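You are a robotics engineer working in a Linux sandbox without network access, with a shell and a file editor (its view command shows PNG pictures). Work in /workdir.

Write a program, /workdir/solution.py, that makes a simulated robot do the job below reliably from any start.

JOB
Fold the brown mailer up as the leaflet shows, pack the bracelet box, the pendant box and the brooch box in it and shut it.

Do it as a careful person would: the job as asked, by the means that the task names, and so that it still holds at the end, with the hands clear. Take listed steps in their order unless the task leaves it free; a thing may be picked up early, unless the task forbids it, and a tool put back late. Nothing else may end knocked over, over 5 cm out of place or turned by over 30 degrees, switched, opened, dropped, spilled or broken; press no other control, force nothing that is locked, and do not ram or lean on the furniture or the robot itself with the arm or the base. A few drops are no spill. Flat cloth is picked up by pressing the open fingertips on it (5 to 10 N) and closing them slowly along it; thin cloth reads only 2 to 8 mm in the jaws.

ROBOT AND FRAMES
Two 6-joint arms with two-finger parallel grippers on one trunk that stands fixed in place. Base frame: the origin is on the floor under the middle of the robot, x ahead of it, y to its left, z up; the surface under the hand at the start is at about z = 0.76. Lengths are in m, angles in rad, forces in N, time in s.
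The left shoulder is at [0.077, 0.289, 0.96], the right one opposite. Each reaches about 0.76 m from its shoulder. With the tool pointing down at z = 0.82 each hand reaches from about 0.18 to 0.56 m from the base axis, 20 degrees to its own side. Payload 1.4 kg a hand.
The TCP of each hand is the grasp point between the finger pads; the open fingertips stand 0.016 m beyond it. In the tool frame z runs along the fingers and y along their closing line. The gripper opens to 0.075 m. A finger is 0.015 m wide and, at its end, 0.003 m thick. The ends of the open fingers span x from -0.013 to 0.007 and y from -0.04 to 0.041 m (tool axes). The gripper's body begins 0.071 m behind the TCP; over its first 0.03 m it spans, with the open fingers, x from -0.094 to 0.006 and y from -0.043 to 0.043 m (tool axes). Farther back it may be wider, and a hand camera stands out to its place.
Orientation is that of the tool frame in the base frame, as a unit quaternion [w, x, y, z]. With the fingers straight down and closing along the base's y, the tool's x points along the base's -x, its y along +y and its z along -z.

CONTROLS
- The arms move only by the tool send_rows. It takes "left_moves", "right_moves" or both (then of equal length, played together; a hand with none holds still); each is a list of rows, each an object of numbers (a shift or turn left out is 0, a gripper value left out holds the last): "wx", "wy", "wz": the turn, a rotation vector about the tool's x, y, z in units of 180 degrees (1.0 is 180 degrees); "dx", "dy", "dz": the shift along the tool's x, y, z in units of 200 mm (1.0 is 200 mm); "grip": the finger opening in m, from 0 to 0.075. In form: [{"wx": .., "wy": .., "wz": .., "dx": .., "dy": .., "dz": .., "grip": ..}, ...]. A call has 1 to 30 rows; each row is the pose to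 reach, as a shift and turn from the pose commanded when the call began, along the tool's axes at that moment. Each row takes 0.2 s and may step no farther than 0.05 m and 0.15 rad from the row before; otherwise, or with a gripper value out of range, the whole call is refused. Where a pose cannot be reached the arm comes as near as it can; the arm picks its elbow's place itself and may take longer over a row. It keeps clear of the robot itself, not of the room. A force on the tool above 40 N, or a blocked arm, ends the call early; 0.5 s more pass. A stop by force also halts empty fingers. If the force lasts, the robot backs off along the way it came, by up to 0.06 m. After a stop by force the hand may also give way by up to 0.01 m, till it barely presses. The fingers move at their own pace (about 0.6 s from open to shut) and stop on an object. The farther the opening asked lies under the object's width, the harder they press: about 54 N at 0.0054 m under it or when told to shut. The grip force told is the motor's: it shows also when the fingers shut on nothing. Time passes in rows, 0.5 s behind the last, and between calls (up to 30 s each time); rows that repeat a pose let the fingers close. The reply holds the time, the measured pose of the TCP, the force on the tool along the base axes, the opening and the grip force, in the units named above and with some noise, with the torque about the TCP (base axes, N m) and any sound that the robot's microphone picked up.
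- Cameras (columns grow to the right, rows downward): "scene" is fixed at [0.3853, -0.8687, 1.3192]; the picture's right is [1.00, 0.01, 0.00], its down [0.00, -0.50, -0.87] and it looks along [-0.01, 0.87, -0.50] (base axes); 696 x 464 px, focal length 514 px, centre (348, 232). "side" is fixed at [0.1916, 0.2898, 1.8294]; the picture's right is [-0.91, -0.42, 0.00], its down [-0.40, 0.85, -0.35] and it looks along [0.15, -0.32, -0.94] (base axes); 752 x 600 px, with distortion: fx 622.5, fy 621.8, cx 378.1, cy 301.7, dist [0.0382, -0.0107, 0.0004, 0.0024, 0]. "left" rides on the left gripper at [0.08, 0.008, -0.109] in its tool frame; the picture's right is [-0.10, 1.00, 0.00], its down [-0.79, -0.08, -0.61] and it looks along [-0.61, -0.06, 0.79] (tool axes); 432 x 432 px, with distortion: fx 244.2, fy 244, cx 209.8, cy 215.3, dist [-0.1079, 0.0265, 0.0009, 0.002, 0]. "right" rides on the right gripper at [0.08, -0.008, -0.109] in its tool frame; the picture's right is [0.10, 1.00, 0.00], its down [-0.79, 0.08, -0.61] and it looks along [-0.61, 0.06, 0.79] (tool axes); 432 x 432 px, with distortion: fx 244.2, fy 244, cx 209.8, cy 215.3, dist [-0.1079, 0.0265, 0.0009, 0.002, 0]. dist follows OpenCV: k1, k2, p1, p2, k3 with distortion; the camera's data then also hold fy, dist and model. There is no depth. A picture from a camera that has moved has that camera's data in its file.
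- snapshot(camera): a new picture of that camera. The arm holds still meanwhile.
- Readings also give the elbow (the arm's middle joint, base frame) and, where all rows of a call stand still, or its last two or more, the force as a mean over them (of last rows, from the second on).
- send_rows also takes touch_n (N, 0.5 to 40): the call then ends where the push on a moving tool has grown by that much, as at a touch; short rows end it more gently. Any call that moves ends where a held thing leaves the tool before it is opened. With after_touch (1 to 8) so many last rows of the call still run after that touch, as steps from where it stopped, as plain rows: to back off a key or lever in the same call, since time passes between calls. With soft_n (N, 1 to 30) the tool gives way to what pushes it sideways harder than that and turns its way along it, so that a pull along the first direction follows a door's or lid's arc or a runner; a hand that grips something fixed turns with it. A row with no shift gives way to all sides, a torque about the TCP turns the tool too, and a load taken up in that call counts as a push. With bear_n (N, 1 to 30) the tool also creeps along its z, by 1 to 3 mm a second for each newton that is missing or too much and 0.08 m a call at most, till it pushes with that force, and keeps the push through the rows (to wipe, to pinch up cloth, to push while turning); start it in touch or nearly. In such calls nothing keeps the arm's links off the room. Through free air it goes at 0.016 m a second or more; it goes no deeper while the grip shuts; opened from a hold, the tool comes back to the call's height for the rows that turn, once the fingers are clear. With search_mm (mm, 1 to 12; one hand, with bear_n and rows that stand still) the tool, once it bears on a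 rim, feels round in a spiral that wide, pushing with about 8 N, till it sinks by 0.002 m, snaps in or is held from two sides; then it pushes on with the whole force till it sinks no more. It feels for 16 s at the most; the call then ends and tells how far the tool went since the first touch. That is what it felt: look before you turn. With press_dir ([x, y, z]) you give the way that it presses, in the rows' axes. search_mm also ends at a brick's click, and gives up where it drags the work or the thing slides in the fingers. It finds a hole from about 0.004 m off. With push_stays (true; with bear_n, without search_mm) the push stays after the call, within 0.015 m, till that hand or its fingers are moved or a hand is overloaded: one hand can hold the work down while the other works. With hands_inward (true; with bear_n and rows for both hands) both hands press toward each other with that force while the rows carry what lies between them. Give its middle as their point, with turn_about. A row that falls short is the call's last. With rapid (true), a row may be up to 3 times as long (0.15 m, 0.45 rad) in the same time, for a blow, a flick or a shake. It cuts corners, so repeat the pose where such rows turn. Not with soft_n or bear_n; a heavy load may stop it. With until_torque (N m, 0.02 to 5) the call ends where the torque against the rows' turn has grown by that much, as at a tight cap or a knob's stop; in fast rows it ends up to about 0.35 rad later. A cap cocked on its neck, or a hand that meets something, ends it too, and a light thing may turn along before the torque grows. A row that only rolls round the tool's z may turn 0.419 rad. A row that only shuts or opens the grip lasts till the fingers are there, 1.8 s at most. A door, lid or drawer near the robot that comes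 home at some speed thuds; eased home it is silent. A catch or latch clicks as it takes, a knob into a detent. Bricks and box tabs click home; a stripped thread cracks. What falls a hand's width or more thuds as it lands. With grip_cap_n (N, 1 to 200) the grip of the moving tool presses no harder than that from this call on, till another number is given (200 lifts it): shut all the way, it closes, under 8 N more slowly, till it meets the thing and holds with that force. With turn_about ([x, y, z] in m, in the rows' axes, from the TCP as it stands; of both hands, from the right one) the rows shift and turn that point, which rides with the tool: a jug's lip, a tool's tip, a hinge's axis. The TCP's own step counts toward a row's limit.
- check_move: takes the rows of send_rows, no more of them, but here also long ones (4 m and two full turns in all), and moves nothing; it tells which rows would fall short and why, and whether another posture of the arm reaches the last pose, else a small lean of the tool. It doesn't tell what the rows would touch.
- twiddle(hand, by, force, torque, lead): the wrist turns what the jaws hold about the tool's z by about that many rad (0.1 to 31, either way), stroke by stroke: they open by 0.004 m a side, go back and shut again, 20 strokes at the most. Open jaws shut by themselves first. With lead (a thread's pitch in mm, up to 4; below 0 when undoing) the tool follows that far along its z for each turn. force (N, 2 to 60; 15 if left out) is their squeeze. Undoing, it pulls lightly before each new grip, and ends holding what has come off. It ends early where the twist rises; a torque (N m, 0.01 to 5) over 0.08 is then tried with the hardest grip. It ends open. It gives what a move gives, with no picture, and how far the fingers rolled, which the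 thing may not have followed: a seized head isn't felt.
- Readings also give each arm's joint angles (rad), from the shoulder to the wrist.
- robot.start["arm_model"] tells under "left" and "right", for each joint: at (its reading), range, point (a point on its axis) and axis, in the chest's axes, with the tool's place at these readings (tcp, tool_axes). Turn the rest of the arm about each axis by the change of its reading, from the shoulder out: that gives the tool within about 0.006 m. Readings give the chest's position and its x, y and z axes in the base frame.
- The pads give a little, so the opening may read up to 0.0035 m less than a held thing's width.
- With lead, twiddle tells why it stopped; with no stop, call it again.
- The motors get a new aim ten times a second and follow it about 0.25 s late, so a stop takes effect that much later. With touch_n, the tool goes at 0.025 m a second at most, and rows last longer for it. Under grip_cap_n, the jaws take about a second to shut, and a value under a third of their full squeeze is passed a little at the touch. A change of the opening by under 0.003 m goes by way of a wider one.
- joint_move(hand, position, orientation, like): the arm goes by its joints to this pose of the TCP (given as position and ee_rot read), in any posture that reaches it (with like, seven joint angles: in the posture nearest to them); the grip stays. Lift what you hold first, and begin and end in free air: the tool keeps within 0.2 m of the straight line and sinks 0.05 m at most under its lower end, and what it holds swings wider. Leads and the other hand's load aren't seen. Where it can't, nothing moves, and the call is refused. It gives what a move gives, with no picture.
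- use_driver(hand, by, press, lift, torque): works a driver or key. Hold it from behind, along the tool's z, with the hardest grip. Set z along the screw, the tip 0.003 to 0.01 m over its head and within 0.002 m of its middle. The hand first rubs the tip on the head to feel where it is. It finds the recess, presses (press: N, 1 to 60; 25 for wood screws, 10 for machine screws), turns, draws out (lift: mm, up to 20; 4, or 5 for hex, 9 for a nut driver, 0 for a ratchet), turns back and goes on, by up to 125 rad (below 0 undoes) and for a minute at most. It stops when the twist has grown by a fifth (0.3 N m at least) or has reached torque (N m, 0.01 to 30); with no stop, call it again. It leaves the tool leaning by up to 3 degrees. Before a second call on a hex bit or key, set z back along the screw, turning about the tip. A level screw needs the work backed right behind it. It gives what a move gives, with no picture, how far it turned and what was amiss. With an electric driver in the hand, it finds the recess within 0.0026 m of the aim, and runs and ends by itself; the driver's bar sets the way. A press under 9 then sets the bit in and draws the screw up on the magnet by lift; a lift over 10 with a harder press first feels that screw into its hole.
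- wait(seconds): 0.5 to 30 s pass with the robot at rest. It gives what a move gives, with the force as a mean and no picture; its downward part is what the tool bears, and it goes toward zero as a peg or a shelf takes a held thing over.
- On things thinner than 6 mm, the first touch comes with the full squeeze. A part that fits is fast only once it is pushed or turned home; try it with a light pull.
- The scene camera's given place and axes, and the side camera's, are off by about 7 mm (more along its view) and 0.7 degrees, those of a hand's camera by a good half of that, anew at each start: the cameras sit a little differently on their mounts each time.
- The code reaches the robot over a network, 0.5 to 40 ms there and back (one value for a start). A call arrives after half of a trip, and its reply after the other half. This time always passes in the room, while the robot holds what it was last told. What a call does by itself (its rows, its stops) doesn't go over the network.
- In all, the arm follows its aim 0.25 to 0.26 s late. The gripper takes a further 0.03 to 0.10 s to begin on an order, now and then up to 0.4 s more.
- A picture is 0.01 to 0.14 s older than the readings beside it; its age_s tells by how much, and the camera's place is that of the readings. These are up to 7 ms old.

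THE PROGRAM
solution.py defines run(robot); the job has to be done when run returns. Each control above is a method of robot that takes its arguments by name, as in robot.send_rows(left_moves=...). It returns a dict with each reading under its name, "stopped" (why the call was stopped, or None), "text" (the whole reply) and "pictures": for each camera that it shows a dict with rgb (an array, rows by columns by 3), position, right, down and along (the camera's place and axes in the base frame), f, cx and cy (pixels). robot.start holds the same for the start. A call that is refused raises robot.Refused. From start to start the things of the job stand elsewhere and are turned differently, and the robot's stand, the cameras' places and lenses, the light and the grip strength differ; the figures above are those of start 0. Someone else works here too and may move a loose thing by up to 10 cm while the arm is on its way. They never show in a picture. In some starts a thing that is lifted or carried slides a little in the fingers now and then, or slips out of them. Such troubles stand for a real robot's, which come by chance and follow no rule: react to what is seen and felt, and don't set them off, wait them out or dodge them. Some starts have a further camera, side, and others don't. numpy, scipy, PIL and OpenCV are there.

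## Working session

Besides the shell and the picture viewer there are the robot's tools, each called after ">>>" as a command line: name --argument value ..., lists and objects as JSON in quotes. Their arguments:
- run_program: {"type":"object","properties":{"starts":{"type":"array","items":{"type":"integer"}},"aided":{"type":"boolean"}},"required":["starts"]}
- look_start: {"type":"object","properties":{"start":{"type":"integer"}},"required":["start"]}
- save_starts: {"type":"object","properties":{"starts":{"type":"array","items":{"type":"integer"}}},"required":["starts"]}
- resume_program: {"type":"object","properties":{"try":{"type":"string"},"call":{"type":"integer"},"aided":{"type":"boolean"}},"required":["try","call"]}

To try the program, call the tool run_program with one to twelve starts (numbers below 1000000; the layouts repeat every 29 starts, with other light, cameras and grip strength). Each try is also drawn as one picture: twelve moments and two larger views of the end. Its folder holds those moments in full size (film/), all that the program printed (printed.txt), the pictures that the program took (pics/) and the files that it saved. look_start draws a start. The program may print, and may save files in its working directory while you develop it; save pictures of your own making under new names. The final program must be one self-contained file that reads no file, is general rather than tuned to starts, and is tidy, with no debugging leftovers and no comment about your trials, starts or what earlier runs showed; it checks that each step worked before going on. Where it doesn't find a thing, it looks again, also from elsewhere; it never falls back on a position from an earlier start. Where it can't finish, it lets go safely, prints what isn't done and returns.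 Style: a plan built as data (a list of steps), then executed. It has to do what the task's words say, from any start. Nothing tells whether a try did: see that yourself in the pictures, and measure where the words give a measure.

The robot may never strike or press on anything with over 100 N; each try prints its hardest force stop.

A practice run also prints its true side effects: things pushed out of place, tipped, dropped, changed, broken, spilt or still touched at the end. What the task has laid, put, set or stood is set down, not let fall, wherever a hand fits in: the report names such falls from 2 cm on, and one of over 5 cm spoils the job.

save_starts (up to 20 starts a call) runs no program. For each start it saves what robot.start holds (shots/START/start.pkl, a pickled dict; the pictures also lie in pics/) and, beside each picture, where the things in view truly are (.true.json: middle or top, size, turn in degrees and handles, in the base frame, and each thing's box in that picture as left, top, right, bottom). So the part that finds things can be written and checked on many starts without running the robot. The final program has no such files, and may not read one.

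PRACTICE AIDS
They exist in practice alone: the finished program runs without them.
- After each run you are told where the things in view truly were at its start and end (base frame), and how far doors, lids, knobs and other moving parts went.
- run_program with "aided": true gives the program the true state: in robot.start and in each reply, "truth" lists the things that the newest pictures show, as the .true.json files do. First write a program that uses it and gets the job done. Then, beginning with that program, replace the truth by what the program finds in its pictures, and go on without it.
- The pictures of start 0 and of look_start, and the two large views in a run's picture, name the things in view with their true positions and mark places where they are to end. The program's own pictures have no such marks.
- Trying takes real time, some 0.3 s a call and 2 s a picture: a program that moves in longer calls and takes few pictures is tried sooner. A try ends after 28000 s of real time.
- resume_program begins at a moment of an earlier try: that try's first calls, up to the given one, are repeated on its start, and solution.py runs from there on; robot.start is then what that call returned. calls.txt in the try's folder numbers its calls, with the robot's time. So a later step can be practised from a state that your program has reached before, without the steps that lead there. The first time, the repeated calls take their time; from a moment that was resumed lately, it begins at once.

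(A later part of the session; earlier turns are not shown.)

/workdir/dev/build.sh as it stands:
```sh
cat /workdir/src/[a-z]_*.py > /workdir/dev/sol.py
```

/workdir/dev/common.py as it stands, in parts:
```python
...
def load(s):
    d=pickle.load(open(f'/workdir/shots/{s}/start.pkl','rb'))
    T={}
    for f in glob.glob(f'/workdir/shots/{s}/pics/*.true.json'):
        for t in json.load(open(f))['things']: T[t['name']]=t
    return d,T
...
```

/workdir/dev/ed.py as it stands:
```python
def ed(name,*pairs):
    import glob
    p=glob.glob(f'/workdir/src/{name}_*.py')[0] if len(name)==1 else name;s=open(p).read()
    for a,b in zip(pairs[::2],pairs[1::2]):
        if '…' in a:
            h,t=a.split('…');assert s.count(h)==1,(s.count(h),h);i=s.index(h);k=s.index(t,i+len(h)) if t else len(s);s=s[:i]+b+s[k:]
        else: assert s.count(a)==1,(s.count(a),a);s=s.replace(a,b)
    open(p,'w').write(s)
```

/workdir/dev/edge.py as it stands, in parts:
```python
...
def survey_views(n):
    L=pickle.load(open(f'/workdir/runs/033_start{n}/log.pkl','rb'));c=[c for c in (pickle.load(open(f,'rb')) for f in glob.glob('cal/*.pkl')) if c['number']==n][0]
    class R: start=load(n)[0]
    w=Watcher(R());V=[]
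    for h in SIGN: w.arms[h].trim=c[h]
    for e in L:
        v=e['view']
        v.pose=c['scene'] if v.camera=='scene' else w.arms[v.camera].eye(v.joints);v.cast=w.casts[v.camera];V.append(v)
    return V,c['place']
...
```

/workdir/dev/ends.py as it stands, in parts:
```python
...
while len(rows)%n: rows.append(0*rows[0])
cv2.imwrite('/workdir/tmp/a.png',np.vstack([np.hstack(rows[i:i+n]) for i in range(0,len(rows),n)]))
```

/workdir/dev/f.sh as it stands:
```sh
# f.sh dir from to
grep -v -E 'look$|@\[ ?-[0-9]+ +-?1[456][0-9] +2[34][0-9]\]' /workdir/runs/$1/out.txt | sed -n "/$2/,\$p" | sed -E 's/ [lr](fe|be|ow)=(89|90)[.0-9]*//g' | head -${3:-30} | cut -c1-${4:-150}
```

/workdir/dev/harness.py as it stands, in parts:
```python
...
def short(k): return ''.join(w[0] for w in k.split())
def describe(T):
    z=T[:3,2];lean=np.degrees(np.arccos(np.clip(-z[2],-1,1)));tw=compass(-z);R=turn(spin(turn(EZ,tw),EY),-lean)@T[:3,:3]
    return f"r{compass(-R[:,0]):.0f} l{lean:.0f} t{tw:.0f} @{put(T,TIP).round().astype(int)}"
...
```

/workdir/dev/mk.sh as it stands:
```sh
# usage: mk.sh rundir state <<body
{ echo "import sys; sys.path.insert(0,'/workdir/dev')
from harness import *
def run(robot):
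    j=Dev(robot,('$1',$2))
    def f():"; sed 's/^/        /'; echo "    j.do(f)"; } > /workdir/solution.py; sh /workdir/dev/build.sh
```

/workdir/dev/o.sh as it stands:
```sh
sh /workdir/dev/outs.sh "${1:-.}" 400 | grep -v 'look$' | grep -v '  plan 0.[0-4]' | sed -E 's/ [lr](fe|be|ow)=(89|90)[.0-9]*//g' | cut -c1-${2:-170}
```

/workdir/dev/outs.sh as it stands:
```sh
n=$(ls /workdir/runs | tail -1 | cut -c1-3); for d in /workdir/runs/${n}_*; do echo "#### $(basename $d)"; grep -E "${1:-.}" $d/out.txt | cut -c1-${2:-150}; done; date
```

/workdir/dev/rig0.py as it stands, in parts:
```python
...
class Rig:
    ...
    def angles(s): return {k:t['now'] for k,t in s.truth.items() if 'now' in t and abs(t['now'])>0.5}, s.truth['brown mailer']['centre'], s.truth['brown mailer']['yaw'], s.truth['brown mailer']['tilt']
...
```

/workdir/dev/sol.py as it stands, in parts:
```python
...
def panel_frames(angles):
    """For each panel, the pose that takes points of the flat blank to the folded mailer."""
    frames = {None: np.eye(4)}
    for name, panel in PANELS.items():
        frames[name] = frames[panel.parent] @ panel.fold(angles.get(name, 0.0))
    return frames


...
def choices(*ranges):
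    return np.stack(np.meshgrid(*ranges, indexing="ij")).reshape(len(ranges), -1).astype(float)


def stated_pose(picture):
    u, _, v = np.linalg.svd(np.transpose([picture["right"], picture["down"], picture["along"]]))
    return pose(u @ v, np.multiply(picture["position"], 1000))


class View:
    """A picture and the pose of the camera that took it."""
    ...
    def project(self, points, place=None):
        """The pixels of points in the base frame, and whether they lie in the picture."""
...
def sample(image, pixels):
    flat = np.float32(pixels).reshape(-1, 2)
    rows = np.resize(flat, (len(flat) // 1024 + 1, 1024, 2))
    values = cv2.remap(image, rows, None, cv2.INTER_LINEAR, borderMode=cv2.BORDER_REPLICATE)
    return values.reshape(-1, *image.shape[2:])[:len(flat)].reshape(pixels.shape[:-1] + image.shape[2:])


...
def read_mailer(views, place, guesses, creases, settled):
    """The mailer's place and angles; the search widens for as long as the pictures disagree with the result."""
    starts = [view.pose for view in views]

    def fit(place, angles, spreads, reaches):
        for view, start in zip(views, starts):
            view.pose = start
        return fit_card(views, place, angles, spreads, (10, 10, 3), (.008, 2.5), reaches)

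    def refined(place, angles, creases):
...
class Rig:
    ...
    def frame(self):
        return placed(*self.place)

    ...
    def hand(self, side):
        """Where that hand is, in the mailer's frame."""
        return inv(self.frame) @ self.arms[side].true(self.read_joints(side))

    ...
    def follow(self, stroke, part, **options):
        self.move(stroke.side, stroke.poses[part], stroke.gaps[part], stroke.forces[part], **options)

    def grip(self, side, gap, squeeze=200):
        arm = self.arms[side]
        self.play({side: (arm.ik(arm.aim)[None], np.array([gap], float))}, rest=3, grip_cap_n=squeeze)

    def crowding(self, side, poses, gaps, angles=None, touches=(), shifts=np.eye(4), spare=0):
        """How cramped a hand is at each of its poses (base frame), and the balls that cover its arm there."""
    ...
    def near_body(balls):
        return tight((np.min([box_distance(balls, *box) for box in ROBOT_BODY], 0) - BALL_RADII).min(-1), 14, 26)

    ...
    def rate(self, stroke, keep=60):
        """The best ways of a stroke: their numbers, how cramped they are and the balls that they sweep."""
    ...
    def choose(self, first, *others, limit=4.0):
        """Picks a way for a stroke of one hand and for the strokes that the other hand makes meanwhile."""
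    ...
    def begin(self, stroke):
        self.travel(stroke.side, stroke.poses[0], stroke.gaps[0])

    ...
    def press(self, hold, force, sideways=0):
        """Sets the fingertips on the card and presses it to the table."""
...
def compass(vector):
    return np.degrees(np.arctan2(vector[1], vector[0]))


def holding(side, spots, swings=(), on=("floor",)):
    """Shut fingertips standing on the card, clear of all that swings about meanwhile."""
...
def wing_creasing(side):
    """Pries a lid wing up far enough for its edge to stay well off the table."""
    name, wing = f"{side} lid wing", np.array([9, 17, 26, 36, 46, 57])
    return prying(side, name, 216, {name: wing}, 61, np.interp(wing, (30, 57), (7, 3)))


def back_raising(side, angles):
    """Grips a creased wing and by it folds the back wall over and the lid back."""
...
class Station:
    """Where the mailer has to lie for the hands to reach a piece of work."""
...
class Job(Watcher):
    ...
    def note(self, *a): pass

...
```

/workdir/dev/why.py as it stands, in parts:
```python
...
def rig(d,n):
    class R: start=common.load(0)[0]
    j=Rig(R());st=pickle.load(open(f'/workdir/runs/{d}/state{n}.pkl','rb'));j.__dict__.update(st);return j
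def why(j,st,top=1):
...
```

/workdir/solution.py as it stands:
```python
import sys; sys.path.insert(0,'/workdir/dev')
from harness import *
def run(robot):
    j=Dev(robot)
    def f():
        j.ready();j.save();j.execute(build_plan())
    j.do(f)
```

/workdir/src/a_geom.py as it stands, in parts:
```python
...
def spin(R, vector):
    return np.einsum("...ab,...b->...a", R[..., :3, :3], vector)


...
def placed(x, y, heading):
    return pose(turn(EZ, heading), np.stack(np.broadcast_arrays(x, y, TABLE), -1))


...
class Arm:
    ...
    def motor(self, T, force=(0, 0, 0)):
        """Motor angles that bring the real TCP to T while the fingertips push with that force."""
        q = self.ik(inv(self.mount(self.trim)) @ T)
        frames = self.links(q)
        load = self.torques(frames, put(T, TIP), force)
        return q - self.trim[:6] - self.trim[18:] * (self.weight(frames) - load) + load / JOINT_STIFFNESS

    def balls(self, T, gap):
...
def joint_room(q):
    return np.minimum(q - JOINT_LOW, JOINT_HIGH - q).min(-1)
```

```bash
cd /workdir; for d in runs/080_*; do echo "[${d#*start}] $(sed -n '/## raise the back/,/^==/p' $d/out.txt | head -9 | grep -E 'plan|m6|m9|top' | sed -E 's/ off\[.*//; s/ tip\[[^]]*\]//; s/ gap [0-9.]*//; s/^[0-9]+ //; s/@\[2[^]]*\]//; s/ [lr]be=[-0-9.]*//g; s/\.[0-9]//g' | tr '\n' ' ' | tr -s ' ')"; done; ls runs/080_start295/film
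```

```text
[290]  plan 00 04 r r90 l28 t180 @[-28 0 4] | l r-0 l60 t90 m6 l F[-5 0 -2] lag[10 1 0] bw=69 llw=16 m9 l F[0 -9 -13] lag[11 -6 16] bw=118 llw=2 l=-22 top l F[-2 8 -10] lag[-3 1 -6] bw=159 llw=0 l=-61 plan 00 00 l r0 l38 t105 @[-44 162 240] 
[295]  plan 00 28 r r-90 l28 t180 @[-28 0 4] | l r-0 l62 t90 m6 l F[-5 -6 -7] lag[16 2 -0] bw=64 llw=17 l=6 m9 l F[-5 -7 -17] lag[52 5 13] bw=70 llw=4 l=35 top l F[-4 4 -10] lag[75 9 19] bw=56 l=60 plan 00 00 l r0 l38 t105 @[-41 161 241] 
[297]  plan 01 06 r r90 l28 t180 @[-28 0 4] | l r-6 l62 t79 m6 l F[-5 0 -1] lag[8 1 -0] bw=69 llw=16 m9 l F[0 -10 -15] lag[10 -2 16] bw=113 llw=-0 l=-14 top l F[-2 8 -12] lag[-6 1 -8] bw=159 llw=0 l=-63 plan 00 00 l r0 l38 t105 @[-44 161 241] 
[299]  plan 00 04 r r90 l28 t180 @[-28 0 4] | l r-0 l60 t90 m6 l F[-4 -4 0] lag[11 2 -0] bw=68 l=1 llw=17 m9 l F[ 0 -9 -12] lag[6 -1 8] bw=127 l=-32 llw=1 top l F[-2 4 -14] lag[-3 4 -10] bw=160 l=-62 llw=0 plan 00 00 l r0 l38 t105 @[-41 163 239] 
[300]  plan 00 04 r r135 l28 t180 @[-28 0 4] | l r-0 l60 t90 m6 l F[-6 -2 -1] lag[9 2 -2] fw=0 bw=69 llw=16 m9 l F[0 -12 -17] lag[17 -2 13] bw=114 llw=2 l=-16 top l F[-2 9 -10] lag[ 1 3 -10] bw=158 llw=-0 l=-60 plan 00 00 l r0 l38 t105 @[-43 163 240] 
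[301]  plan 00 04 r r90 l28 t180 @[-28 0 4] | l r-0 l61 t90 m6 l F[-4 -4 -3] lag[11 2 1] bw=66 llw=16 l=3 m9 l F[ 1 -13 -19] lag[9 -5 17] bw=119 llw=3 l=-24 top l F[-2 3 -15] lag[-5 0 -6] bw=160 llw=1 l=-63 plan 00 00 l r0 l38 t105 @[-44 160 241] 
[302]  plan 00 04 r r90 l28 t180 @[-28 0 4] | l r-0 l62 t90 m6 l F[-3 -3 -1] lag[11 1 1] bw=67 l=2 llw=17 m9 l F[0 -9 -11] lag[4 -3 12] bw=125 l=-32 llw=2 top l F[-2 5 -13] lag[-6 1 -7] bw=160 l=-63 llw=1 plan 00 00 l r0 l38 t105 @[-41 160 242] 
[306]  plan 00 04 r r90 l28 t180 @[-28 0 4] | l r-0 l63 t90 m6 l F[-5 -2 0] lag[10 2 -0] bw=68 llw=16 l=0 m9 l F[ 0 -11 -14] lag[9 -3 12] bw=122 llw=1 l=-26 top l F[-2 5 -15] lag[-2 3 -9] bw=160 llw=-0 l=-62 plan 00 00 l r0 l38 t105 @[-42 162 240] 
[308]  plan 00 04 r r135 l28 t180 @[-28 0 4] | l r-0 l64 t90 m6 l F[-4 0 1] lag[10 2 0] bw=69 llw=16 m9 l F[ 0 -11 -12] lag[7 -3 9] bw=127 llw=2 l=-33 top l F[-1 5 -16] lag[-0 2 -9] bw=160 llw=0 l=-63 plan 00 00 l r0 l38 t105 @[-44 161 241] 
[310]  plan 00 04 r r90 l28 t-160 @[-28 0 4] | l r-0 l63 t90 m6 l F[-4 -2 -2] lag[9 3 -0] bw=68 l=1 llw=16 m9 l F[ 0 -12 -18] lag[12 -5 16] bw=113 l=-16 llw=3 top l F[-2 8 -12] lag[-8 1 -9] bw=159 l=-62 llw=1 plan 00 00 l r0 l38 t105 @[-41 162 241] 
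[314]  plan 00 04 r r90 l28 t180 @[-28 0 4] | l r-0 l62 t90 m6 l F[-5 -3 -3] lag[11 1 -0] bw=67 llw=17 l=2 m9 l F[ 0 -12 -18] lag[13 -4 17] bw=114 llw=2 l=-16 top l F[-1 10 -12] lag[-5 1 -7] bw=160 llw=0 l=-62 plan 00 00 l r0 l38 t105 @[-44 162 240] 
[316]  plan 00 04 r r135 l28 t180 @[-28 0 4] | l r-0 l64 t90 m6 l F[-4 -2 -1] lag[8 2 -3] bw=69 llw=16 m9 l F[-1 -7 -9] lag[8 -2 7] bw=125 llw=1 l=-30 top l F[-2 9 -12] lag[ 0 4 -11] bw=160 llw=-0 l=-62 plan 00 00 l r0 l38 t105 @[-44 161 241] 
00_0s.png
01_25s.png
02_61s.png
03_86s.png
04_128s.png
05_158s.png
06_210s.png
07_269s.png
08_348s.png
09_406s.png
10_522s.png
11_526s.png
```

```bash
cd /workdir; sh dev/mk.sh 080_start295 123 <<'E'
side='left';name='left lid wing';lift=back_raising(side,j.angles)
spots=[(x,y) for y in (0,-40) for x in (-28,-38,-48)]
hold,lift=j.choose(holding('right',spots,lift.angles),lift)
j.begin(lift);j.press(hold,12);j.follow(lift,slice(1,3),speed=50);j.grip(side,0)
def sl(k):
    F=panel_frames({**j.angles,**j.robot.ang})[name];g=inv(F)@j.hand(side);j.note(f'm{k} yaw {compass(g[:,2]):.0f} pad{put(g,PAD).round()} T{np.round(np.array(j.reply["left_wrist_torque"])*10)} g{j.reply["left_grip_force"]}',side,lift.poses[k])
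sl(2)
for k in range(3,10):
    j.follow(lift,k,speed=50);sl(k)
E
sh dev/f.sh 080_start301 '## roll the left' 60 135 | grep -v 'plan 0.0' | head -42; sh dev/f.sh 080_start290 '## shut' 40 150 | grep -v 'plan 0.0'
```

```text
292 ## roll the left side in lfe=86.8 low=32.0 lwt=48.1 liw=1.3 off[-1.8 1.7 0.3]
  plan 1.59 2.09 r r-45 l15 t180 @[  0 -30   3] | l r4 l28 t137 @[ -2 189  52]
301 m5 l tip[-2 121 81] F[-1 -1 -1] lag[0.2 2.2 1.3] low=85.9 lwt=57.4 off[-1.8 1.8 0.3]
302 STOP stopped in row 11 (left hand): the held thing left the tool; the comma [-1.1, -2.0, 1.9] [-0.7, 0.2, 5.5] low=88.9 lwt=98.4 li
304 m9 l tip[-4 102 46] F[ 2 0 -14] gap 24.6 lag[-2.1 5.2 -5.6] liw=49.1 off[-1.2 2.2 0.5]
305 m11 l tip[-3 88 8] F[0 0 -1] lag[-0.4 -0.3 -0.9] lwt=97.7 liw=53.8 off[-1.3 2 0.5]
306 STOP stopped in row 4 (right hand): the force on the tool passed its limit [-1.1, 0.6, 1.8] [-1.8, -1.0, 1.7] fw=88.0 lwt=72.5 liw=
Trouble while trying to roll the left side in: an arm was stopped: stopped in row 4 (right hand): the force on the tool passed its limi
   TEXT 307 heard: click, click
== 317 t604 [434 138 -6] lwt=90 liw=90
317 ## click the left tabs home lwt=80.9 liw=98.5 off[-2.1 1.9 0.4]
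  plan 0.24 0.86 l r0 l20 t-180 @[ -2 105   8]
322 slid l tip[-6 102 16] F[ 7 0 -30] gap 8.9 lwt=82.1 off[-1.8 -0.9 0.5]
327 slid l tip[-1 102 15] F[ 3 0 -21] gap 9.2 lwt=84.0 liw=96.3 off[-2 -1 0.3]
331 seat l tip[-6 100 71] F[ 1 0 -23] lwt=94.1 liw=85.3 off[-2 -0.9 0.3]
== 337 t639 [434 134 -6]
340 grip l tip[-18 102 43] F[0 0 0] gap 8.9 lag[1.3 -3.3 0.8] liw=86.3 off[-1.8 -1.8 0.6]
341 slid l tip[-29 106 44] F[-2 0 -2] gap 8.9 lag[6.5 -2.9 1.7] off[-8.3 2.4 3.2] e3 TILT 1
== 348 t653 [429 134 -3]
348 ## click the left tabs home off[-2.5 3.3 0.4]
  plan 0.24 0.68 l r0 l20 t-180 @[ -2 105   8]
353 slid l tip[-3 102 10] F[0 1 -6] gap 9.5 off[-3.4 -0.7 0.6]
358 slid l tip[-3 103 10] F[0 0 -4] gap 9.5 lwt=92.9 liw=87.5 off[-3.3 -1 0.7]
362 seat l tip[-6 101 70] F[ 1 0 -24] lwt=94.0 liw=85.4 off[-3.5 -0.6 0.6]
== 368 t686 [428 131 -3]
368 ## raise the right side rfe=87.5 off[-2.3 2.9 0.3]
384 nick -0.6 off[-2.4 2.8 0.4]
386 pry r tip[ -7 -217 73] F[-2 1 1] lag[-1 5.7 7.4] off[-2.4 2.8 0.4]
388 top r tip[-8 -59 78] F[0 0 0] lag[-2.2 -3.4 -1.9] l=-5.9 off[-2.5 2.6 0.3]
== 396 t740 [429 131 -3]
399 grip l tip[-17 101 41] F[1 0 -2] gap 8.9 lag[1.9 -3.5 -1] liw=86.6 llw=5.0 off[-1.7 -2.5 0.7]
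400 slid l tip[-21 109 42] F[-2 1 -3] gap 8.9 lag[2.8 -5.1 -0.6] off[-5 4.6 0.9] e4 TILT 1
== 407 t754 [426 133 -2]
407 ## raise the right side lwt=93.1 off[-2 2.1 0.2]
421 nick -0.8 off[-2 1.9 0.2]
423 pry r tip[ -8 -219 70] F[0 0 1] lag[-2.3 3.5 4.6] off[-2 1.9 0.2]
425 top r tip[-8 -59 80] F[0 0 0] lag[-1.5 -3 -0.1] off[-2.1 2 0.1]
== 433 t806 [426 132 -2]
433 ## raise the right side off[-1.6 2.2 0.3]
445 nick -0.7 off[-1.8 2.1 0.2]
447 pry r tip[ -8 -217 71] F[0 0 0] lag[-2.3 5.8 5.7] rwt=1.1 riw=1.2 off[-1.8 2.1 0.2]
449 top r tip[-9 -60 79] F[0 0 0] lag[-2.8 -3.6 -0.9] l=-5.2 off[-1.7 2.1 0.2]
580 ## shut the lid l=1.3 tf=69.1
  plan 0.35 0.51 r r-5 l92 t-82 @[ 39 -75 213]
583 grip r tip[38 -77 213] F[0 0 0] gap 1.9 lag[-1 -1.7 -0.6] l=2.3 tf=76.3 off[1.9 6.8 1.8] e3 TILT 1
584 m7 r tip[-48 -76 123] F[-1 0 0] gap 2.1 lag[-1.9 -0.6 2.3] bw=91.1 l=50.3 tf=102.1 off[1.3 12.5 2.6] e5 TILT 2
586 on l tip[48 27 88] F[0 0 -5] lag[-1.2 2 -3.7] tf=104.0 off[-0.1 11.4 1.7]
587 held l tip[45 26 82] F[-1 0 -4] lag[0 0.9 -2.9] l=66.2 tf=102.7 off[0.3 11.1 1.7]
588 hopped l tip[-14 27 108] F[-1 0 -4] lag[-1.9 1.7 -1.6] off[0.1 10.9 1.2]
591 pressed l tip[-21 27 70] F[-1 -1 -11] lag[-0.3 2.4 -2.6] l=91.0 tf=88.6 off[1.7 11.4 2.3]
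== 597 t1151 [421 132 2] bw=93 l=84 tf=91
597 ## shut the lid
599 pressed l tip[-27 28 70] F[-1 0 -11] lag[0.3 3.2 -2.8]
== 605 t1168 [421 132 2]
605 ## shut the lid
607 pressed l tip[-28 29 70] F[-1 0 -11] lag[-0.4 4.2 -2.7]
== 613 t1184 [421 132 2]
613 ## shut the lid
615 pressed l tip[-28 28 70] F[-1 0 -11] lag[-0.8 3.5 -2.7]
== 621 t1200 [421 131 2]
621 ## shut the lid
623 pressed l tip[-27 29 70] F[-2 -1 -11] lag[0.1 3.7 -2.7]
== 629 t1216 [421 131 2]
FAILED 629 could not shut the lid ['execute']
end clock 1216 real 2147 cpu 117
```

>>> resume_program --try "080_start295" --call 123 --aided true

```text
start 295: the program ran to its end; ended at 240 s after 17 calls; force stops 0; side effects: sample mailer is still touched; sample mailer left dust is still touched; picture: runs/081_start295/film.png
truly, at the start (base frame, m): brown mailer middle [0.383, 0.129, 0.761], turned -98.0 degrees; bracelet box middle [0.332, -0.202, 0.769], turned 156.0 degrees; brown mailer inside top [0.387, 0.128, 0.763], turned -98.0 degrees; pendant box middle [0.534, -0.173, 0.769], turned -10.0 degrees; brooch box middle [0.64, -0.115, 0.769], turned -15.0 degrees; brown mailer front wall middle [0.282, 0.143, 0.761], turned to 0.0 degrees (shut 90.0, open 0.0); brown mailer right inner wall middle [0.352, -0.09, 0.761], turned to 0.0 degrees (shut 90.0, open 0.0); brown mailer right wall top middle [0.357, -0.052, 0.761], turned to 0.0 degrees (shut 90.0, open 0.0); brown mailer right front ear middle [0.264, 0.009, 0.761], turned to -0.0 degrees (shut 90.0, open 0.0); brown mailer right outer wall middle [0.363, -0.014, 0.761], turned to 0.0 degrees (shut 90.0, open 0.0); brown mailer left front ear middle [0.302, 0.277, 0.761], turned to -0.0 degrees (shut 90.0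, open 0.0); brown mailer left outer wall middle [0.403, 0.272, 0.761], turned to 0.0 degrees (shut 90.0, open 0.0); brown mailer back wall middle [0.484, 0.115, 0.761], turned to -0.0 degrees (shut 90.0, open 0.0); brown mailer left wall top middle [0.408, 0.31, 0.761], turned to 0.0 degrees (shut 90.0, open 0.0); brown mailer right back ear middle [0.464, -0.019, 0.761], turned to 0.0 degrees (shut 90.0, open 0.0); brown mailer left back ear middle [0.501, 0.249, 0.761], turned to 0.0 degrees (shut 90.0, open 0.0)
truly, at the end (base frame, m): brown mailer middle [0.367, 0.137, 0.761], turned -66.0 degrees; bracelet box middle [0.332, -0.202, 0.769], turned 156.0 degrees; brown mailer inside top [0.371, 0.139, 0.763], turned -66.0 degrees; pendant box middle [0.534, -0.173, 0.769], turned -10.0 degrees; brooch box middle [0.64, -0.115, 0.769], turned -15.0 degrees; brown mailer left lid wing middle [0.382, 0.28, 0.889], turned to 5.7 degrees (shut 90.0, open 0.0); brown mailer front wall middle [0.275, 0.095, 0.762], turned to 0.7 degrees (shut 90.0, open 0.0); brown mailer left back ear middle [0.384, 0.293, 0.793], turned to 0.1 degrees (shut 90.0, open 0.0); brown mailer back wall middle [0.44, 0.17, 0.794], turned to 67.7 degrees (shut 90.0, open 0.0); brown mailer right outer wall middle [0.427, 0.006, 0.762], turned to 0.0 degrees (shut 90.0, open 0.0); brown mailer right front ear middle [0.331, -0.027, 0.762], turned to 0.0 degrees (shut 90.0, open 0.0); brown mailer lid middle [0.435, 0.168, 0.889], turned to 39.2 degrees (shut 90.0, open 0.0); brown mailer left outer wall middle [0.308, 0.268, 0.762], turned to 0.0 degrees (shut 90.0, open 0.0); brown mailer left front ear middle [0.22, 0.219, 0.762], turned to 0.1 degrees (shut 90.0, open 0.0); brown mailer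 left wall top middle [0.292, 0.304, 0.762], turned to 0.5 degrees (shut 90.0, open 0.0); brown mailer tuck flap middle [0.41, 0.157, 0.982], turned to 0.0 degrees (shut 90.0, open 0.0)
truly, parts that move: brown mailer front wall turns from 90 (shut) to 0 (open) degrees: 0 at the start, 0 to 0.7 on the way, 0.7 at the end; brown mailer right inner wall turns from 90 (shut) to 0 (open) degrees: 0 at the start, 0 to 0 on the way, -0 at the end; brown mailer right wall top turns from 90 (shut) to 0 (open) degrees: 0 at the start, 0 to 0.5 on the way, 0.4 at the end; brown mailer right front ear turns from 90 (shut) to 0 (open) degrees: -0 at the start, -0 to 0.1 on the way, 0 at the end; brown mailer right outer wall turns from 90 (shut) to 0 (open) degrees: 0 at the start, -0.1 to 0 on the way, 0 at the end; brown mailer left front ear turns from 90 (shut) to 0 (open) degrees: -0 at the start, -0 to 0.1 on the way, 0.1 at the end; brown mailer left outer wall turns from 90 (shut) to 0 (open) degrees: 0 at the start, -0.1 to 0 on the way, 0 at the end; brown mailer back wall turns from 90 (shut) to 0 (open) degrees: -0 at the start, -0 to 81.1 on the way, 67.7 at the end
```

```bash
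cd /workdir; sh dev/o.sh
```

```text
#### 081_start295
133 m2 yaw -90 pad[212 147 1] T[-1 0 0] g55.2 l tip[211 124 16] F[0 0 0] gap 2.0 lag[0.1 1 0.2] llw=27.5
134 m3 yaw -95 pad[212 148 2] T[-1 -1 7] g54.8 l tip[200 124 53] F[-2 1 2] gap 2.0 lag[1.6 0.5 0.4] bw=12.5 llw=28.3 l=4.4
135 m4 yaw -109 pad[217 148 4] T[-2 -2 6] g55.5 l tip[176 126 92] F[-2 -2 3] gap 2.0 lag[5.9 -0.6 0.4] bw=29.9 llw=21.0 l=7.4 off[0.2 -0.7 -0.6] e3 TILT 1
136 m5 yaw -124 pad[218 146 0] T[-2 -2 4] g55.2 l tip[142 128 119] F[-6 -2 -1] gap 2.0 lag[10.8 -1.4 0.4] bw=50.8 llw=16.7 l=5.3 off[0.5 -1.7 -1.3]
137 m6 yaw -138 pad[219 146 1] T[-3 -6 5] g55.0 l tip[108 131 132] F[-7 -4 -7] gap 2.3 lag[19.1 -1.7 2.5] bw=65.3 l=4.6 off[0.4 -1.8 -1.4]
138 m7 yaw -139 pad[216 147 3] T[-5 -7 5] g54.7 l tip[84 133 134] F[-8 -11 -14] gap 2.3 lag[24.6 -1 5.7] bw=75.2 llw=13.0 l=5.3 off[0.4 -1.7 -1.4]
139 m8 yaw -140 pad[212 148 5] T[-6 -8 4] g54.4 l tip[62 134 129] F[-4 -16 -27] gap 2.3 lag[32.6 -0.1 11.2] bw=81.1 llw=9.2 l=12.3 off[0.1 -2.1 -1.5]
140 m9 yaw -141 pad[212 148 8] T[-5 -11 5] g55.1 l tip[64 135 120] F[-7 -14 -20] gap 2.6 lag[52 0.5 14.2] bw=67.7 llw=5.7 l=39.2 off[0.1 -2.3 -1.5]
end clock 240 real 52 cpu 3
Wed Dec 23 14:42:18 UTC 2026
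```

```bash
cd /workdir/dev; cat why.py | head -30; cat > q.py <<'E'
from why import *
for d,n in (('080_start295',123),('080_start297',None),('080_start300',None)):
    if n is None:
        n=int([l for l in open(f'/workdir/runs/{d}/out.txt') if '## raise the back' in l][0].split()[0])
    j=rig(d,n);lift=back_raising('left',j.angles);C=choices((0,180),range(-40,41,10),range(-60,1,10)).T
    print(d,j.place)
    for c in [(0,0,0),(0,-10,-10),(0,-20,-20)]:
        i=np.flatnonzero((C==c).all(1))[0];arm=j.arms['left'];q=arm.motor(j.frame@lift.poses[i],spin(j.frame,lift.forces));room=np.minimum(q-JOINT_LOW,JOINT_HIGH-q)
        w,cr,b=j.rate(replace(lift,poses=lift.poses[i:i+1],cost=lift.cost[i:i+1]))
        spots=[(x,y) for y in (0,-40) for x in (-28,-38,-48)];h=Job.choose(j,holding('right',spots,lift.angles),replace(lift,poses=lift.poses[i:i+1],cost=lift.cost[i:i+1]),limit=99)[0]
        print(c,'room',(100*room.min(0)).round(),room.argmin(0),'cramp',cr,np.round(j.cramp,2),describe(h.poses[0]))
E
python3 q.py
```

```text
from harness import *
import common
np.set_printoptions(precision=1,suppress=True,linewidth=200)
def rig(d,n):
    class R: start=common.load(0)[0]
    j=Rig(R());st=pickle.load(open(f'/workdir/runs/{d}/state{n}.pkl','rb'));j.__dict__.update(st);return j
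def why(j,st,top=1):
    ways,cr,_=j.rate(st)
    for w,c in list(zip(ways,cr))[:top]:
        s=st.way(w);arm=j.arms[s.side];P=j.frame@s.poses;q=arm.motor(P,spin(j.frame,s.forces))
        room=np.minimum(q-JOINT_LOW,JOINT_HIGH-q);m,k=np.unravel_index(room.argmin(),room.shape)
        o=f'cramp {c:.2f} cost {s.cost:.2f} {describe(s.poses[min(1,len(P)-1)])} -> {describe(s.poses[-1])} joint{k} m{m} {room.min():.2f}'
        B=arm.balls(P,s.gaps);L=put(inv(j.frame),B);A={**j.angles,**s.angles}
        for name in PANELS:
            d=card_distance(L,A,[p for p in PANELS if p!=name])-BALL_RADII
            if name in s.touches: d[...,:FINGERS]=99
            m,k=np.unravel_index(d.argmin(),d.shape)
            if d.min()<6: o+=f' | {short(name)} m{m} b{k} {d.min():.0f}'
        pr(o,'body %.1f'%j.near_body(B).max())
def tr(d,n,dt,sides='left right',t1=0):
    j=rig(d,n);t0=j.reply['clock']
    for a,r in pickle.load(open(f'/workdir/runs/{d}/trace.pkl','rb')):
        if t0+t1<r['clock']<t0+dt:
            j.reply=r
            pr(round(r['clock']-t0,1),*[f"{h[0]} {describe(j.hand(h))} F{j.read_force(h).round()} g{j.read_gap(h):.0f}" for h in sides.split()],r.get('heard') or '',(r['stopped'] or '')[:60],*[f'{k}:{v}' for k,v in r.items() if 'reach' in k])
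080_start295 [374.3 139.   25.7]Traceback (most recent call last):
  File "/workdir/dev/q.py", line 10, in <module>
    spots=[(x,y) for y in (0,-40) for x in (-28,-38,-48)];h=Job.choose(j,holding('right',spots,lift.angles),replace(lift,poses=lift.poses[i:i+1],cost=lift.cost[i:i+1]),limit=99)[0]
                                                            ~~~~~~~~~~^^^^^^^^^^^^^^^^^^^^^^^^^^^^^^^^^^^^^^^^^^^^^^^^^^^^^^^^^^^^^^^^^^^^^^^^^^^^^^^^^^^^^^^^^^^^^^^^^^^^^^^^^^^
  File "/workdir/dev/sol.py", line 1050, in choose
    raise Failed("there is no room for the hands")
sol.Failed: there is no room for the hands
```

```bash
cd /workdir/dev; sed -i 's/limit=99/limit=1e9/; s/\[(0,0,0),(0,-10,-10),(0,-20,-20)\]/[(180,0,0),(180,-10,-10),(180,-20,-20)]/' q.py; python3 q.py
```

```text
080_start295 [374.3 139.   25.7]
(180, 0, 0) room [ 183.   94.   33.  -22.    3. -105.] [16 10  6 13  7  2] cramp [212.7] [212.7 213.2] r90 l28 t180 @[-28   0   4]
(180, -10, -10) room [182. 107.  55.  25.  22. -73.] [16  2  6  0  7  2] cramp [52.5] [52.5 52.8] r90 l28 t180 @[-28   0   4]
(180, -20, -20) room [183.  89.  49. -11.  39. -49.] [16  2 10  0 14  2] cramp [28.1] [28.1 28.3] r90 l28 t180 @[-28   0   4]
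080_start297 [375.2  85.8  23.4]
(180, 0, 0) room [ 205.   75.   27.  -71.    1. -105.] [16 10  7 10 10  0] cramp [135.] [135.  135.4] r90 l28 t180 @[-28   0   4]
(180, -10, -10) room [ 203.  111.   32.   41.   18. -100.] [16  2 10  0 14  3] cramp [88.4] [88.4 88.7] r90 l28 t180 @[-28   0   4]
(180, -20, -20) room [203.  92.  31.  -1.  36. -72.] [16  2 10  0 14  3] cramp [48.5] [48.5 48.7] r90 l28 t180 @[-28   0   4]
080_start300 [373.4 136.3  23.8]
(180, 0, 0) room [ 186.   94.   39.  -22.    1. -104.] [16 10  6 13  7  2] cramp [210.1] [210.1 210.5] r135 l28 t180 @[-28   0   4]
(180, -10, -10) room [185. 105.  63.  25.  20. -73.] [16  2  6 13  7  2] cramp [53.2] [53.2 53.5] r135 l28 t180 @[-28   0   4]
(180, -20, -20) room [186.  86.  48.  -9.  36. -51.] [16  2  0  0 14  2] cramp [29.3] [29.3 29.5] r135 l28 t180 @[-28   0   4]
```

```bash
cd /workdir/dev; sed -i 's/\[(180,0,0),(180,-10,-10),(180,-20,-20)\]/[(0,0,0),(0,0,-10),(0,-10,-10),(0,-20,-20),(0,10,0),(0,10,10)]/' q.py; python3 q.py
```

```text
080_start295 [374.3 139.   25.7]
(0, 0, 0) room [ 186.   95.   44.  -41.    4. -112.] [16  0  7 14  7 10] cramp [112.8] [112.8 113.2] r90 l28 t180 @[-28   0   4]
(0, 0, -10) room [191.  95.  49.   8.  19. -41.] [16  0 10 16 14 13] cramp [7.7] [7.7 8.2] r90 l28 t180 @[-28   0   4]
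(0, -10, -10) room [191.  66.   5. -10.  19. -41.] [16  0  0  0 14 13] cramp [7.7] [7.7 7.9] r90 l28 t180 @[-28   0   4]
(0, -20, -20) room [196.  40. -83. -98.  34.   4.] [16  2  2  0 14 13] cramp [90.] [90.  90.1] r90 l28 t180 @[-28   0   4]
(0, 10, 0) room [ 186.  112.   44.  -41.    4. -112.] [16  2  7 14  7 10] cramp [112.8] [112.8 113.6] r90 l28 t180 @[-28   0   4]Traceback (most recent call last):
  File "/workdir/dev/q.py", line 8, in <module>
    i=np.flatnonzero((C==c).all(1))[0];arm=j.arms['left'];q=arm.motor(j.frame@lift.poses[i],spin(j.frame,lift.forces));room=np.minimum(q-JOINT_LOW,JOINT_HIGH-q)
      ~~~~~~~~~~~~~~~~~~~~~~~~~~~~~^^^
IndexError: index 0 is out of bounds for axis 0 with size 0
```

```bash
cd /workdir/dev; sed -i 's/\[(0,0,0),(0,0,-10).*(0,10,10)\]/[(0,0,-20),(0,0,-30),(0,0,-40),(0,0,-50)]/' q.py; python3 q.py; grep -h -A1 '## raise the back' ../runs/080_*/out.txt ../runs/073_*/out.txt| grep plan | cut -c7-17 | tr '\n' ';'
```

```text
080_start295 [374.3 139.   25.7]
(0, 0, -20) room [196.  95.  39.  29.  33.   4.] [16  0 10 16  5 13] cramp [1.5] [1.5 2.4] r90 l28 t180 @[-28   0   4]
(0, 0, -30) room [200.  95.  36.  37.  38.  30.] [ 0  0 10 16  4 13] cramp [3.8] [3.8 5. ] r135 l28 t180 @[-28   0   4]
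(0, 0, -40) room [200.  95.  38.  39.  42.  47.] [ 0  0 10 16  4 13] cramp [2.8] [2.8 4.4] r135 l28 t180 @[-28   0   4]
(0, 0, -50) room [200.  95.  43.  37.  47.  59.] [ 0  0 10  5  4 13] cramp [0.] [0.1 2.2] r-90 l28 t180 @[-28   0   4]
080_start297 [375.2  85.8  23.4]
(0, 0, -20) room [214.  99.  23.  61.  35.  48.] [ 0  2 10 16 14 13] cramp [0.3] [0.3 1.2] r90 l28 t180 @[-28   0   4]
(0, 0, -30) room [214.  99.  29.  59.  42.  62.] [ 0  2 10 16  4 13] cramp [1.2] [1.2 2.4] r90 l28 t-160 @[-28   0   4]
(0, 0, -40) room [214.  99.  36.  54.  45.  72.] [ 0  2 10 16  4 13] cramp [0.9] [0.9 2.5] r90 l28 t-160 @[-28   0   4]
(0, 0, -50) room [214.  99.  44.  48.  49.  80.] [ 0  2 10 16  4 13] cramp [0.] [0.1 2.2] r90 l28 t-160 @[-38   0   4]
080_start300 [373.4 136.3  23.8]
(0, 0, -20) room [198.  92.  45.  30.  30.  -2.] [16  0 10 16  5 13] cramp [0.] [0.  0.8] r135 l28 t180 @[-28   0   4]
(0, 0, -30) room [203.  92.  42.  39.  34.  25.] [ 0  0 10 16  4 13] cramp [0.] [0.  1.2] r135 l28 t180 @[-28   0   4]
(0, 0, -40) room [203.  92.  43.  41.  39.  42.] [ 0  0 10 16  4 13] cramp [0.] [0.  1.6] r135 l28 t180 @[-28   0   4]
(0, 0, -50) room [203.  92.  47.  37.  44.  55.] [ 0  0 10  5  4 13] cramp [0.] [0.  2.2] r135 l28 t-160 @[-38   0   4]
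 0.00 0.84 ; 0.10 2.18 ; 0.39 0.56 ; 0.01 0.86 ; 0.64 1.47 ; 0.11 0.36 ; 0.00 0.84 ; 0.00 0.84 ; 0.00 0.84 ; 0.00 0.84 ; 0.00 0.84 ; 0.00 0.84 ; 0.00 0.84 ; 0.00 0.84 ; 0.00 0.84 ; 0.00 0.84 ; 0.00 0.84 ; 0.00 0.84 ; 0.00 0.84 ; 0.03 0.87 ; 0.00 0.84 ; 0.01 0.85 ; 0.12 0.96 ; 0.00 0.84 ; 1.30 2.14 ;
```

```bash
cd /workdir/dev; cat > q.py <<'E'
from why import *
for d,n in (('080_start295',123),('080_start297',None),('080_start300',None),('073_start8',None)):
    if n is None:
        n=int([l for l in open(f'/workdir/runs/{d}/out.txt') if '## raise the back' in l][0].split()[0])
    j=rig(d,n);lift=back_raising('left',j.angles);C=choices((0,180),range(-40,41,10),range(-60,1,10)).T
    print(d,j.place,{short(k):round(v,1) for k,v in j.angles.items() if abs(v)>.3})
    for c in [(0,0,-20),(0,0,-30)]:
        i=np.flatnonzero((C==c).all(1))[0]
        why(j,replace(lift,poses=lift.poses[i:i+1],cost=lift.cost[i:i+1]))
        B=j.arms['left'].balls(j.frame@lift.poses[i],lift.gaps);h=B[...,2]-TABLE-BALL_RADII;print('   low',h.min(1)[:6],h.argmin(1)[:6],len(BALL_RADII))
E
python3 q.py
```

```text
080_start295 [374.3 139.   25.7] {'llw': 27.8}
cramp 1.51 cost 0.68 r0 l62 t90 @[211 146 28] -> r-76 l70 t88 @[76 173 138] joint5 m13 0.04 body 0.0
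   low [23.2 11.8  7.6 50.6 76.7 90. ] [ 0  0  0  0 47 47] 57
cramp 3.80 cost 1.01 r0 l62 t90 @[211 146 28] -> r-77 l60 t85 @[75 174 135] joint5 m13 0.30 body 0.0
   low [ 23.2  11.8   7.6  50.5  83.6 104.4] [ 0  0  0  0 47 47] 57
080_start297 [375.2  85.8  23.4] {'llw': 29.0}
cramp 0.32 cost 0.68 r0 l61 t90 @[211 145 29] -> r-76 l70 t88 @[76 173 138] joint2 m10 0.23 body 0.0
   low [25.1 13.   8.3 51.2 76.7 90. ] [ 0  0  0  0 47 47] 57
cramp 1.21 cost 1.01 r0 l61 t90 @[211 145 29] -> r-77 l60 t85 @[75 174 135] joint2 m10 0.29 body 0.0
   low [ 25.1  13.    8.3  51.1  83.6 104.4] [ 0  0  0  0 47 47] 57
080_start300 [373.4 136.3  23.8] {'llw': 29.6}
cramp 0.00 cost 0.68 r0 l60 t90 @[211 145 29] -> r-76 l70 t88 @[76 173 138] joint5 m13 -0.02 body 0.0
   low [26.  13.6  8.6 51.5 76.7 90. ] [ 0  0  0  0 47 47] 57
cramp 0.00 cost 1.01 r0 l60 t90 @[211 145 29] -> r-77 l60 t85 @[75 174 135] joint5 m13 0.25 body 0.0
   low [ 26.   13.6   8.6  51.3  83.6 104.4] [ 0  0  0  0 47 47] 57
073_start8 [367.8 134.6  25.5] {'llw': 27.6}
cramp 1.30 cost 0.68 r0 l62 t90 @[211 146 27] -> r-76 l70 t88 @[76 173 138] joint5 m13 0.09 body 0.0
   low [22.9 11.6  7.5 50.5 76.7 90. ] [ 0  0  0  0 47 47] 57
cramp 3.47 cost 1.01 r0 l62 t90 @[211 146 27] -> r-77 l60 t85 @[75 174 135] joint2 m10 0.35 body 0.0
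   low [ 22.9  11.6   7.5  50.4  83.6 104.4] [ 0  0  0  0 47 47] 57
```

```bash
cd /workdir/dev; cat > q.py <<'E'
from why import *
j=rig('080_start295',123);lift=back_raising('left',j.angles);C=choices((0,180),range(-40,41,10),range(-60,1,10)).T
i=np.flatnonzero((C==(0,0,-30)).all(1))[0];s=lift.way(i);arm=j.arms['left'];P=j.frame@s.poses
q=arm.motor(P,spin(j.frame,s.forces));print(joint_room(q)*100)
c,B=j.crowding('left',P,s.gaps,s.angles,s.touches);print(c);print(j.near_body(arm.balls(arm.fk(q),s.gaps)))
print(s.angles)
print(j.rate(replace(lift,poses=lift.poses[i:i+1],cost=lift.cost[i:i+1]))[1])
E
python3 q.py
```

```text
[43.5 47.4 46.8 45.5 37.6 42.5 55.9 53.8 53.5 55.3 36.2 49.7 47.7 29.9 48.4 48.4 36.7]
[0. 0. 0. 0. 0. 0. 0. 0. 0. 0. 0. 0. 0. 0. 0. 0. 0.]
[0.  0.  0.  0.  0.  0.  0.  0.  0.  0.  3.8 0.  0.  0.  0.  0.  0. ]
{'back wall': array([  0.,   0.,   0.,  12.,  35.,  60.,  85., 105., 125., 140., 156., 135., 115.,  90.,  92.,  92.,  92.]), 'lid': array([  0.,   0.,   0.,   7.,   3.,  -6., -20., -32., -42., -50., -60., -40., -24.,   6., -17., -17., -17.]), 'left lid wing': array([27.8, 27.8, 27.8, 27.8, 20. , 15. , 15. , 10. ,  5. ,  0. ,  0. ,  0. , -4. , -9. ,  0. ,  0. ,  4. ])}
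[3.8]
```

```bash
cd /workdir/dev; cat > q.py <<'E'
from why import *
import glob
from multiprocessing import Pool
j=rig('080_start295',123);j.boxes={};j.table_edges=np.array([[1.,0,0]]);cals=[pickle.load(open(f,'rb')) for f in sorted(glob.glob('cal/*.pkl'))]
lift=back_raising('left',j.angles);C=choices((0,180),range(-40,41,10),range(-60,1,10)).T
I=[np.flatnonzero((C==c).all(1))[0] for c in ((0,0,-20),)]
L=replace(lift,poses=lift.poses[I],cost=lift.cost[I])
for h in (20,24,28):
  for y in (115,135):
    o=[]
    for x in (360,372,384,396,408):
        r=[]
        for c in cals:
            j.arms['left'].trim=c['left'];j.place=np.array([x,y,h]);r.append(j.rate(L)[1][0])
        o.append('%4.1f/%4.1f'%(np.median(r),np.percentile(r,92)))
    print(h,y,*o)
def f(p):
    r=[]
    for c in cals[::9]:
        for s in SIGN: j.arms[s].trim=c[s]
        j.place=np.array(p);j.angles['left lid wing']=0
        Job.choose(j,holding('right',[(x,y) for x in (170,150,115,90,50) for y in (0,-40)],on=("lid","back wall","floor")),wing_creasing('left'),limit=1e9);a=j.cramp[1];j.angles['left lid wing']=28
        Job.choose(j,holding('right',[(x,y) for y in (0,-40) for x in (-28,-38,-48)],L.angles),L,limit=1e9);r.append((a,j.cramp[1]))
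    return p,np.max(r,0)
for p,r in Pool(2).map(f,[(372,135,24),(386,130,24),(400,130,24),(400,145,27),(372,120,21)]): print(p,r)
E
python3 q.py
```

```text
20 115  0.0/ 0.0  0.0/ 0.0  0.0/ 0.1  0.2/ 5.6  5.6/66.1
20 135  0.5/ 1.4  0.4/ 2.4  1.4/42.7 47.6/66.2 65.8/66.6
24 115  0.2/ 3.2  0.0/ 0.7  0.0/ 0.0  0.0/ 0.0  0.0/ 0.0
24 135  0.0/ 2.1  0.0/ 0.4  0.0/ 0.0  0.0/ 0.0  0.0/ 2.1
28 115  4.7/12.1  1.4/ 6.4  0.1/ 2.5  0.0/ 0.4  0.0/ 0.0
28 135  3.5/10.2  1.0/ 5.3  0.0/ 1.9  0.0/ 0.2  0.0/ 0.0
(372, 135, 24) [0.3 1.3]
(386, 130, 24) [0.5 0.8]
(400, 130, 24) [0.6 1.3]
(400, 145, 27) [0.6 0.8]
(372, 120, 21) [0.4 0.8]
```

```bash
cd /workdir/dev; cat > q.py <<'E'
from why import *
T=[]
for n in (4,9,21,22,1,20,25,8):
    D,_=common.load(n);cam='side' if 'side' in D['pictures'] else 'scene';p=D['pictures'][cam];v=View(cam,p,stated_pose(p),[],np.ones(3))
    g=choices(np.arange(860,160,-2.5),np.arange(560,-240,-2.5),[TABLE]).T;im=np.ascontiguousarray(sample(v.rgb,v.project(g)[0]).reshape(280,-1,3)[...,::-1])
    for P in PANELS.values():
        q=put(placed(386,128,24),P.outline);cv2.polylines(im,[np.int32(np.c_[(560-q[:,1])/2.5,(860-q[:,0])/2.5])],True,(0,255,0),1)
    cv2.putText(im,str(n),(4,18),0,.6,(0,255,255),2);T.append(im)
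cv2.imwrite('/workdir/tmp/a.png',np.vstack([np.hstack(T[:4]),np.hstack(T[4:])]))
E
python3 q.py
```

```text
(no output)
```

View /workdir/tmp/a.png

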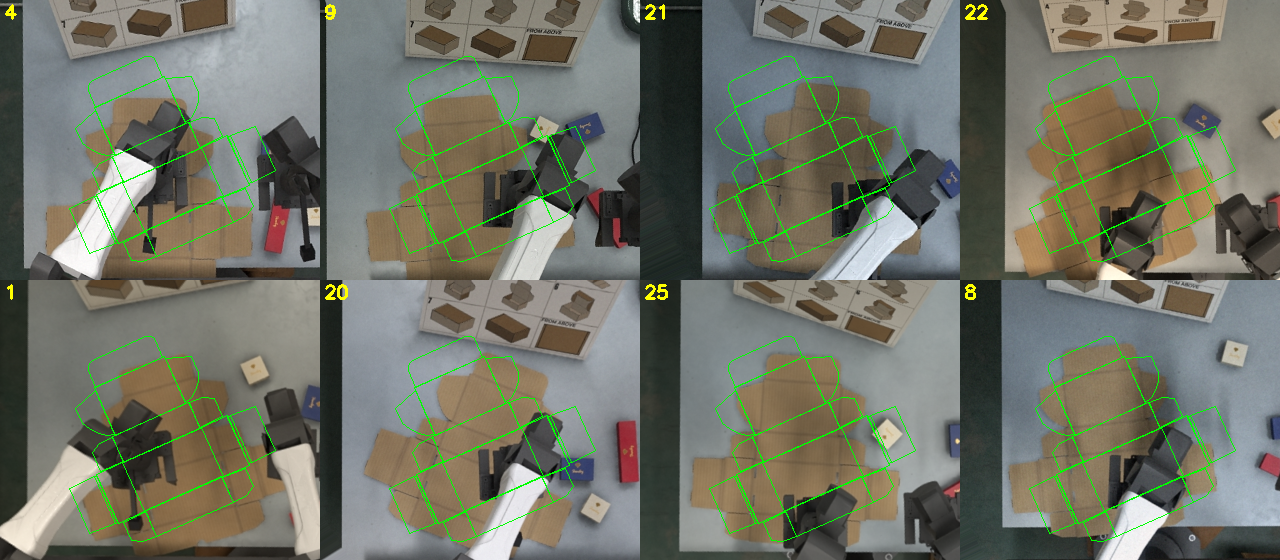

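```bash
cd /workdir/dev; cat > e_tmp.py <<'E'
from ed import ed
ed('g','Station((372, 135, 24), 20,','Station((372, 124, 22), 18,')
ed('e','(12, 7, start[2], 50, 0, 1.2), (35, 3, 20, 50, 0, 1.2), (60, -6, 15, 50, 0, 1.2), (85, -20, 15, 50, 0, 2),','(12, 7, start[2], 50, 0, 1.2), (35, 3, 20, 50, 0, 1.2), (60, -6, 15, 50, 0, 4), (85, -16, 15, 50, 0, 7),',
'(105, -32, 10, 50, 0, 3), (125, -42, 5, 50, 0, 4)','(105, -28, 10, 50, 0, 6), (125, -42, 5, 50, 0, 5)')
E
python3 e_tmp.py; sh build.sh
```

```text
(no output)
```

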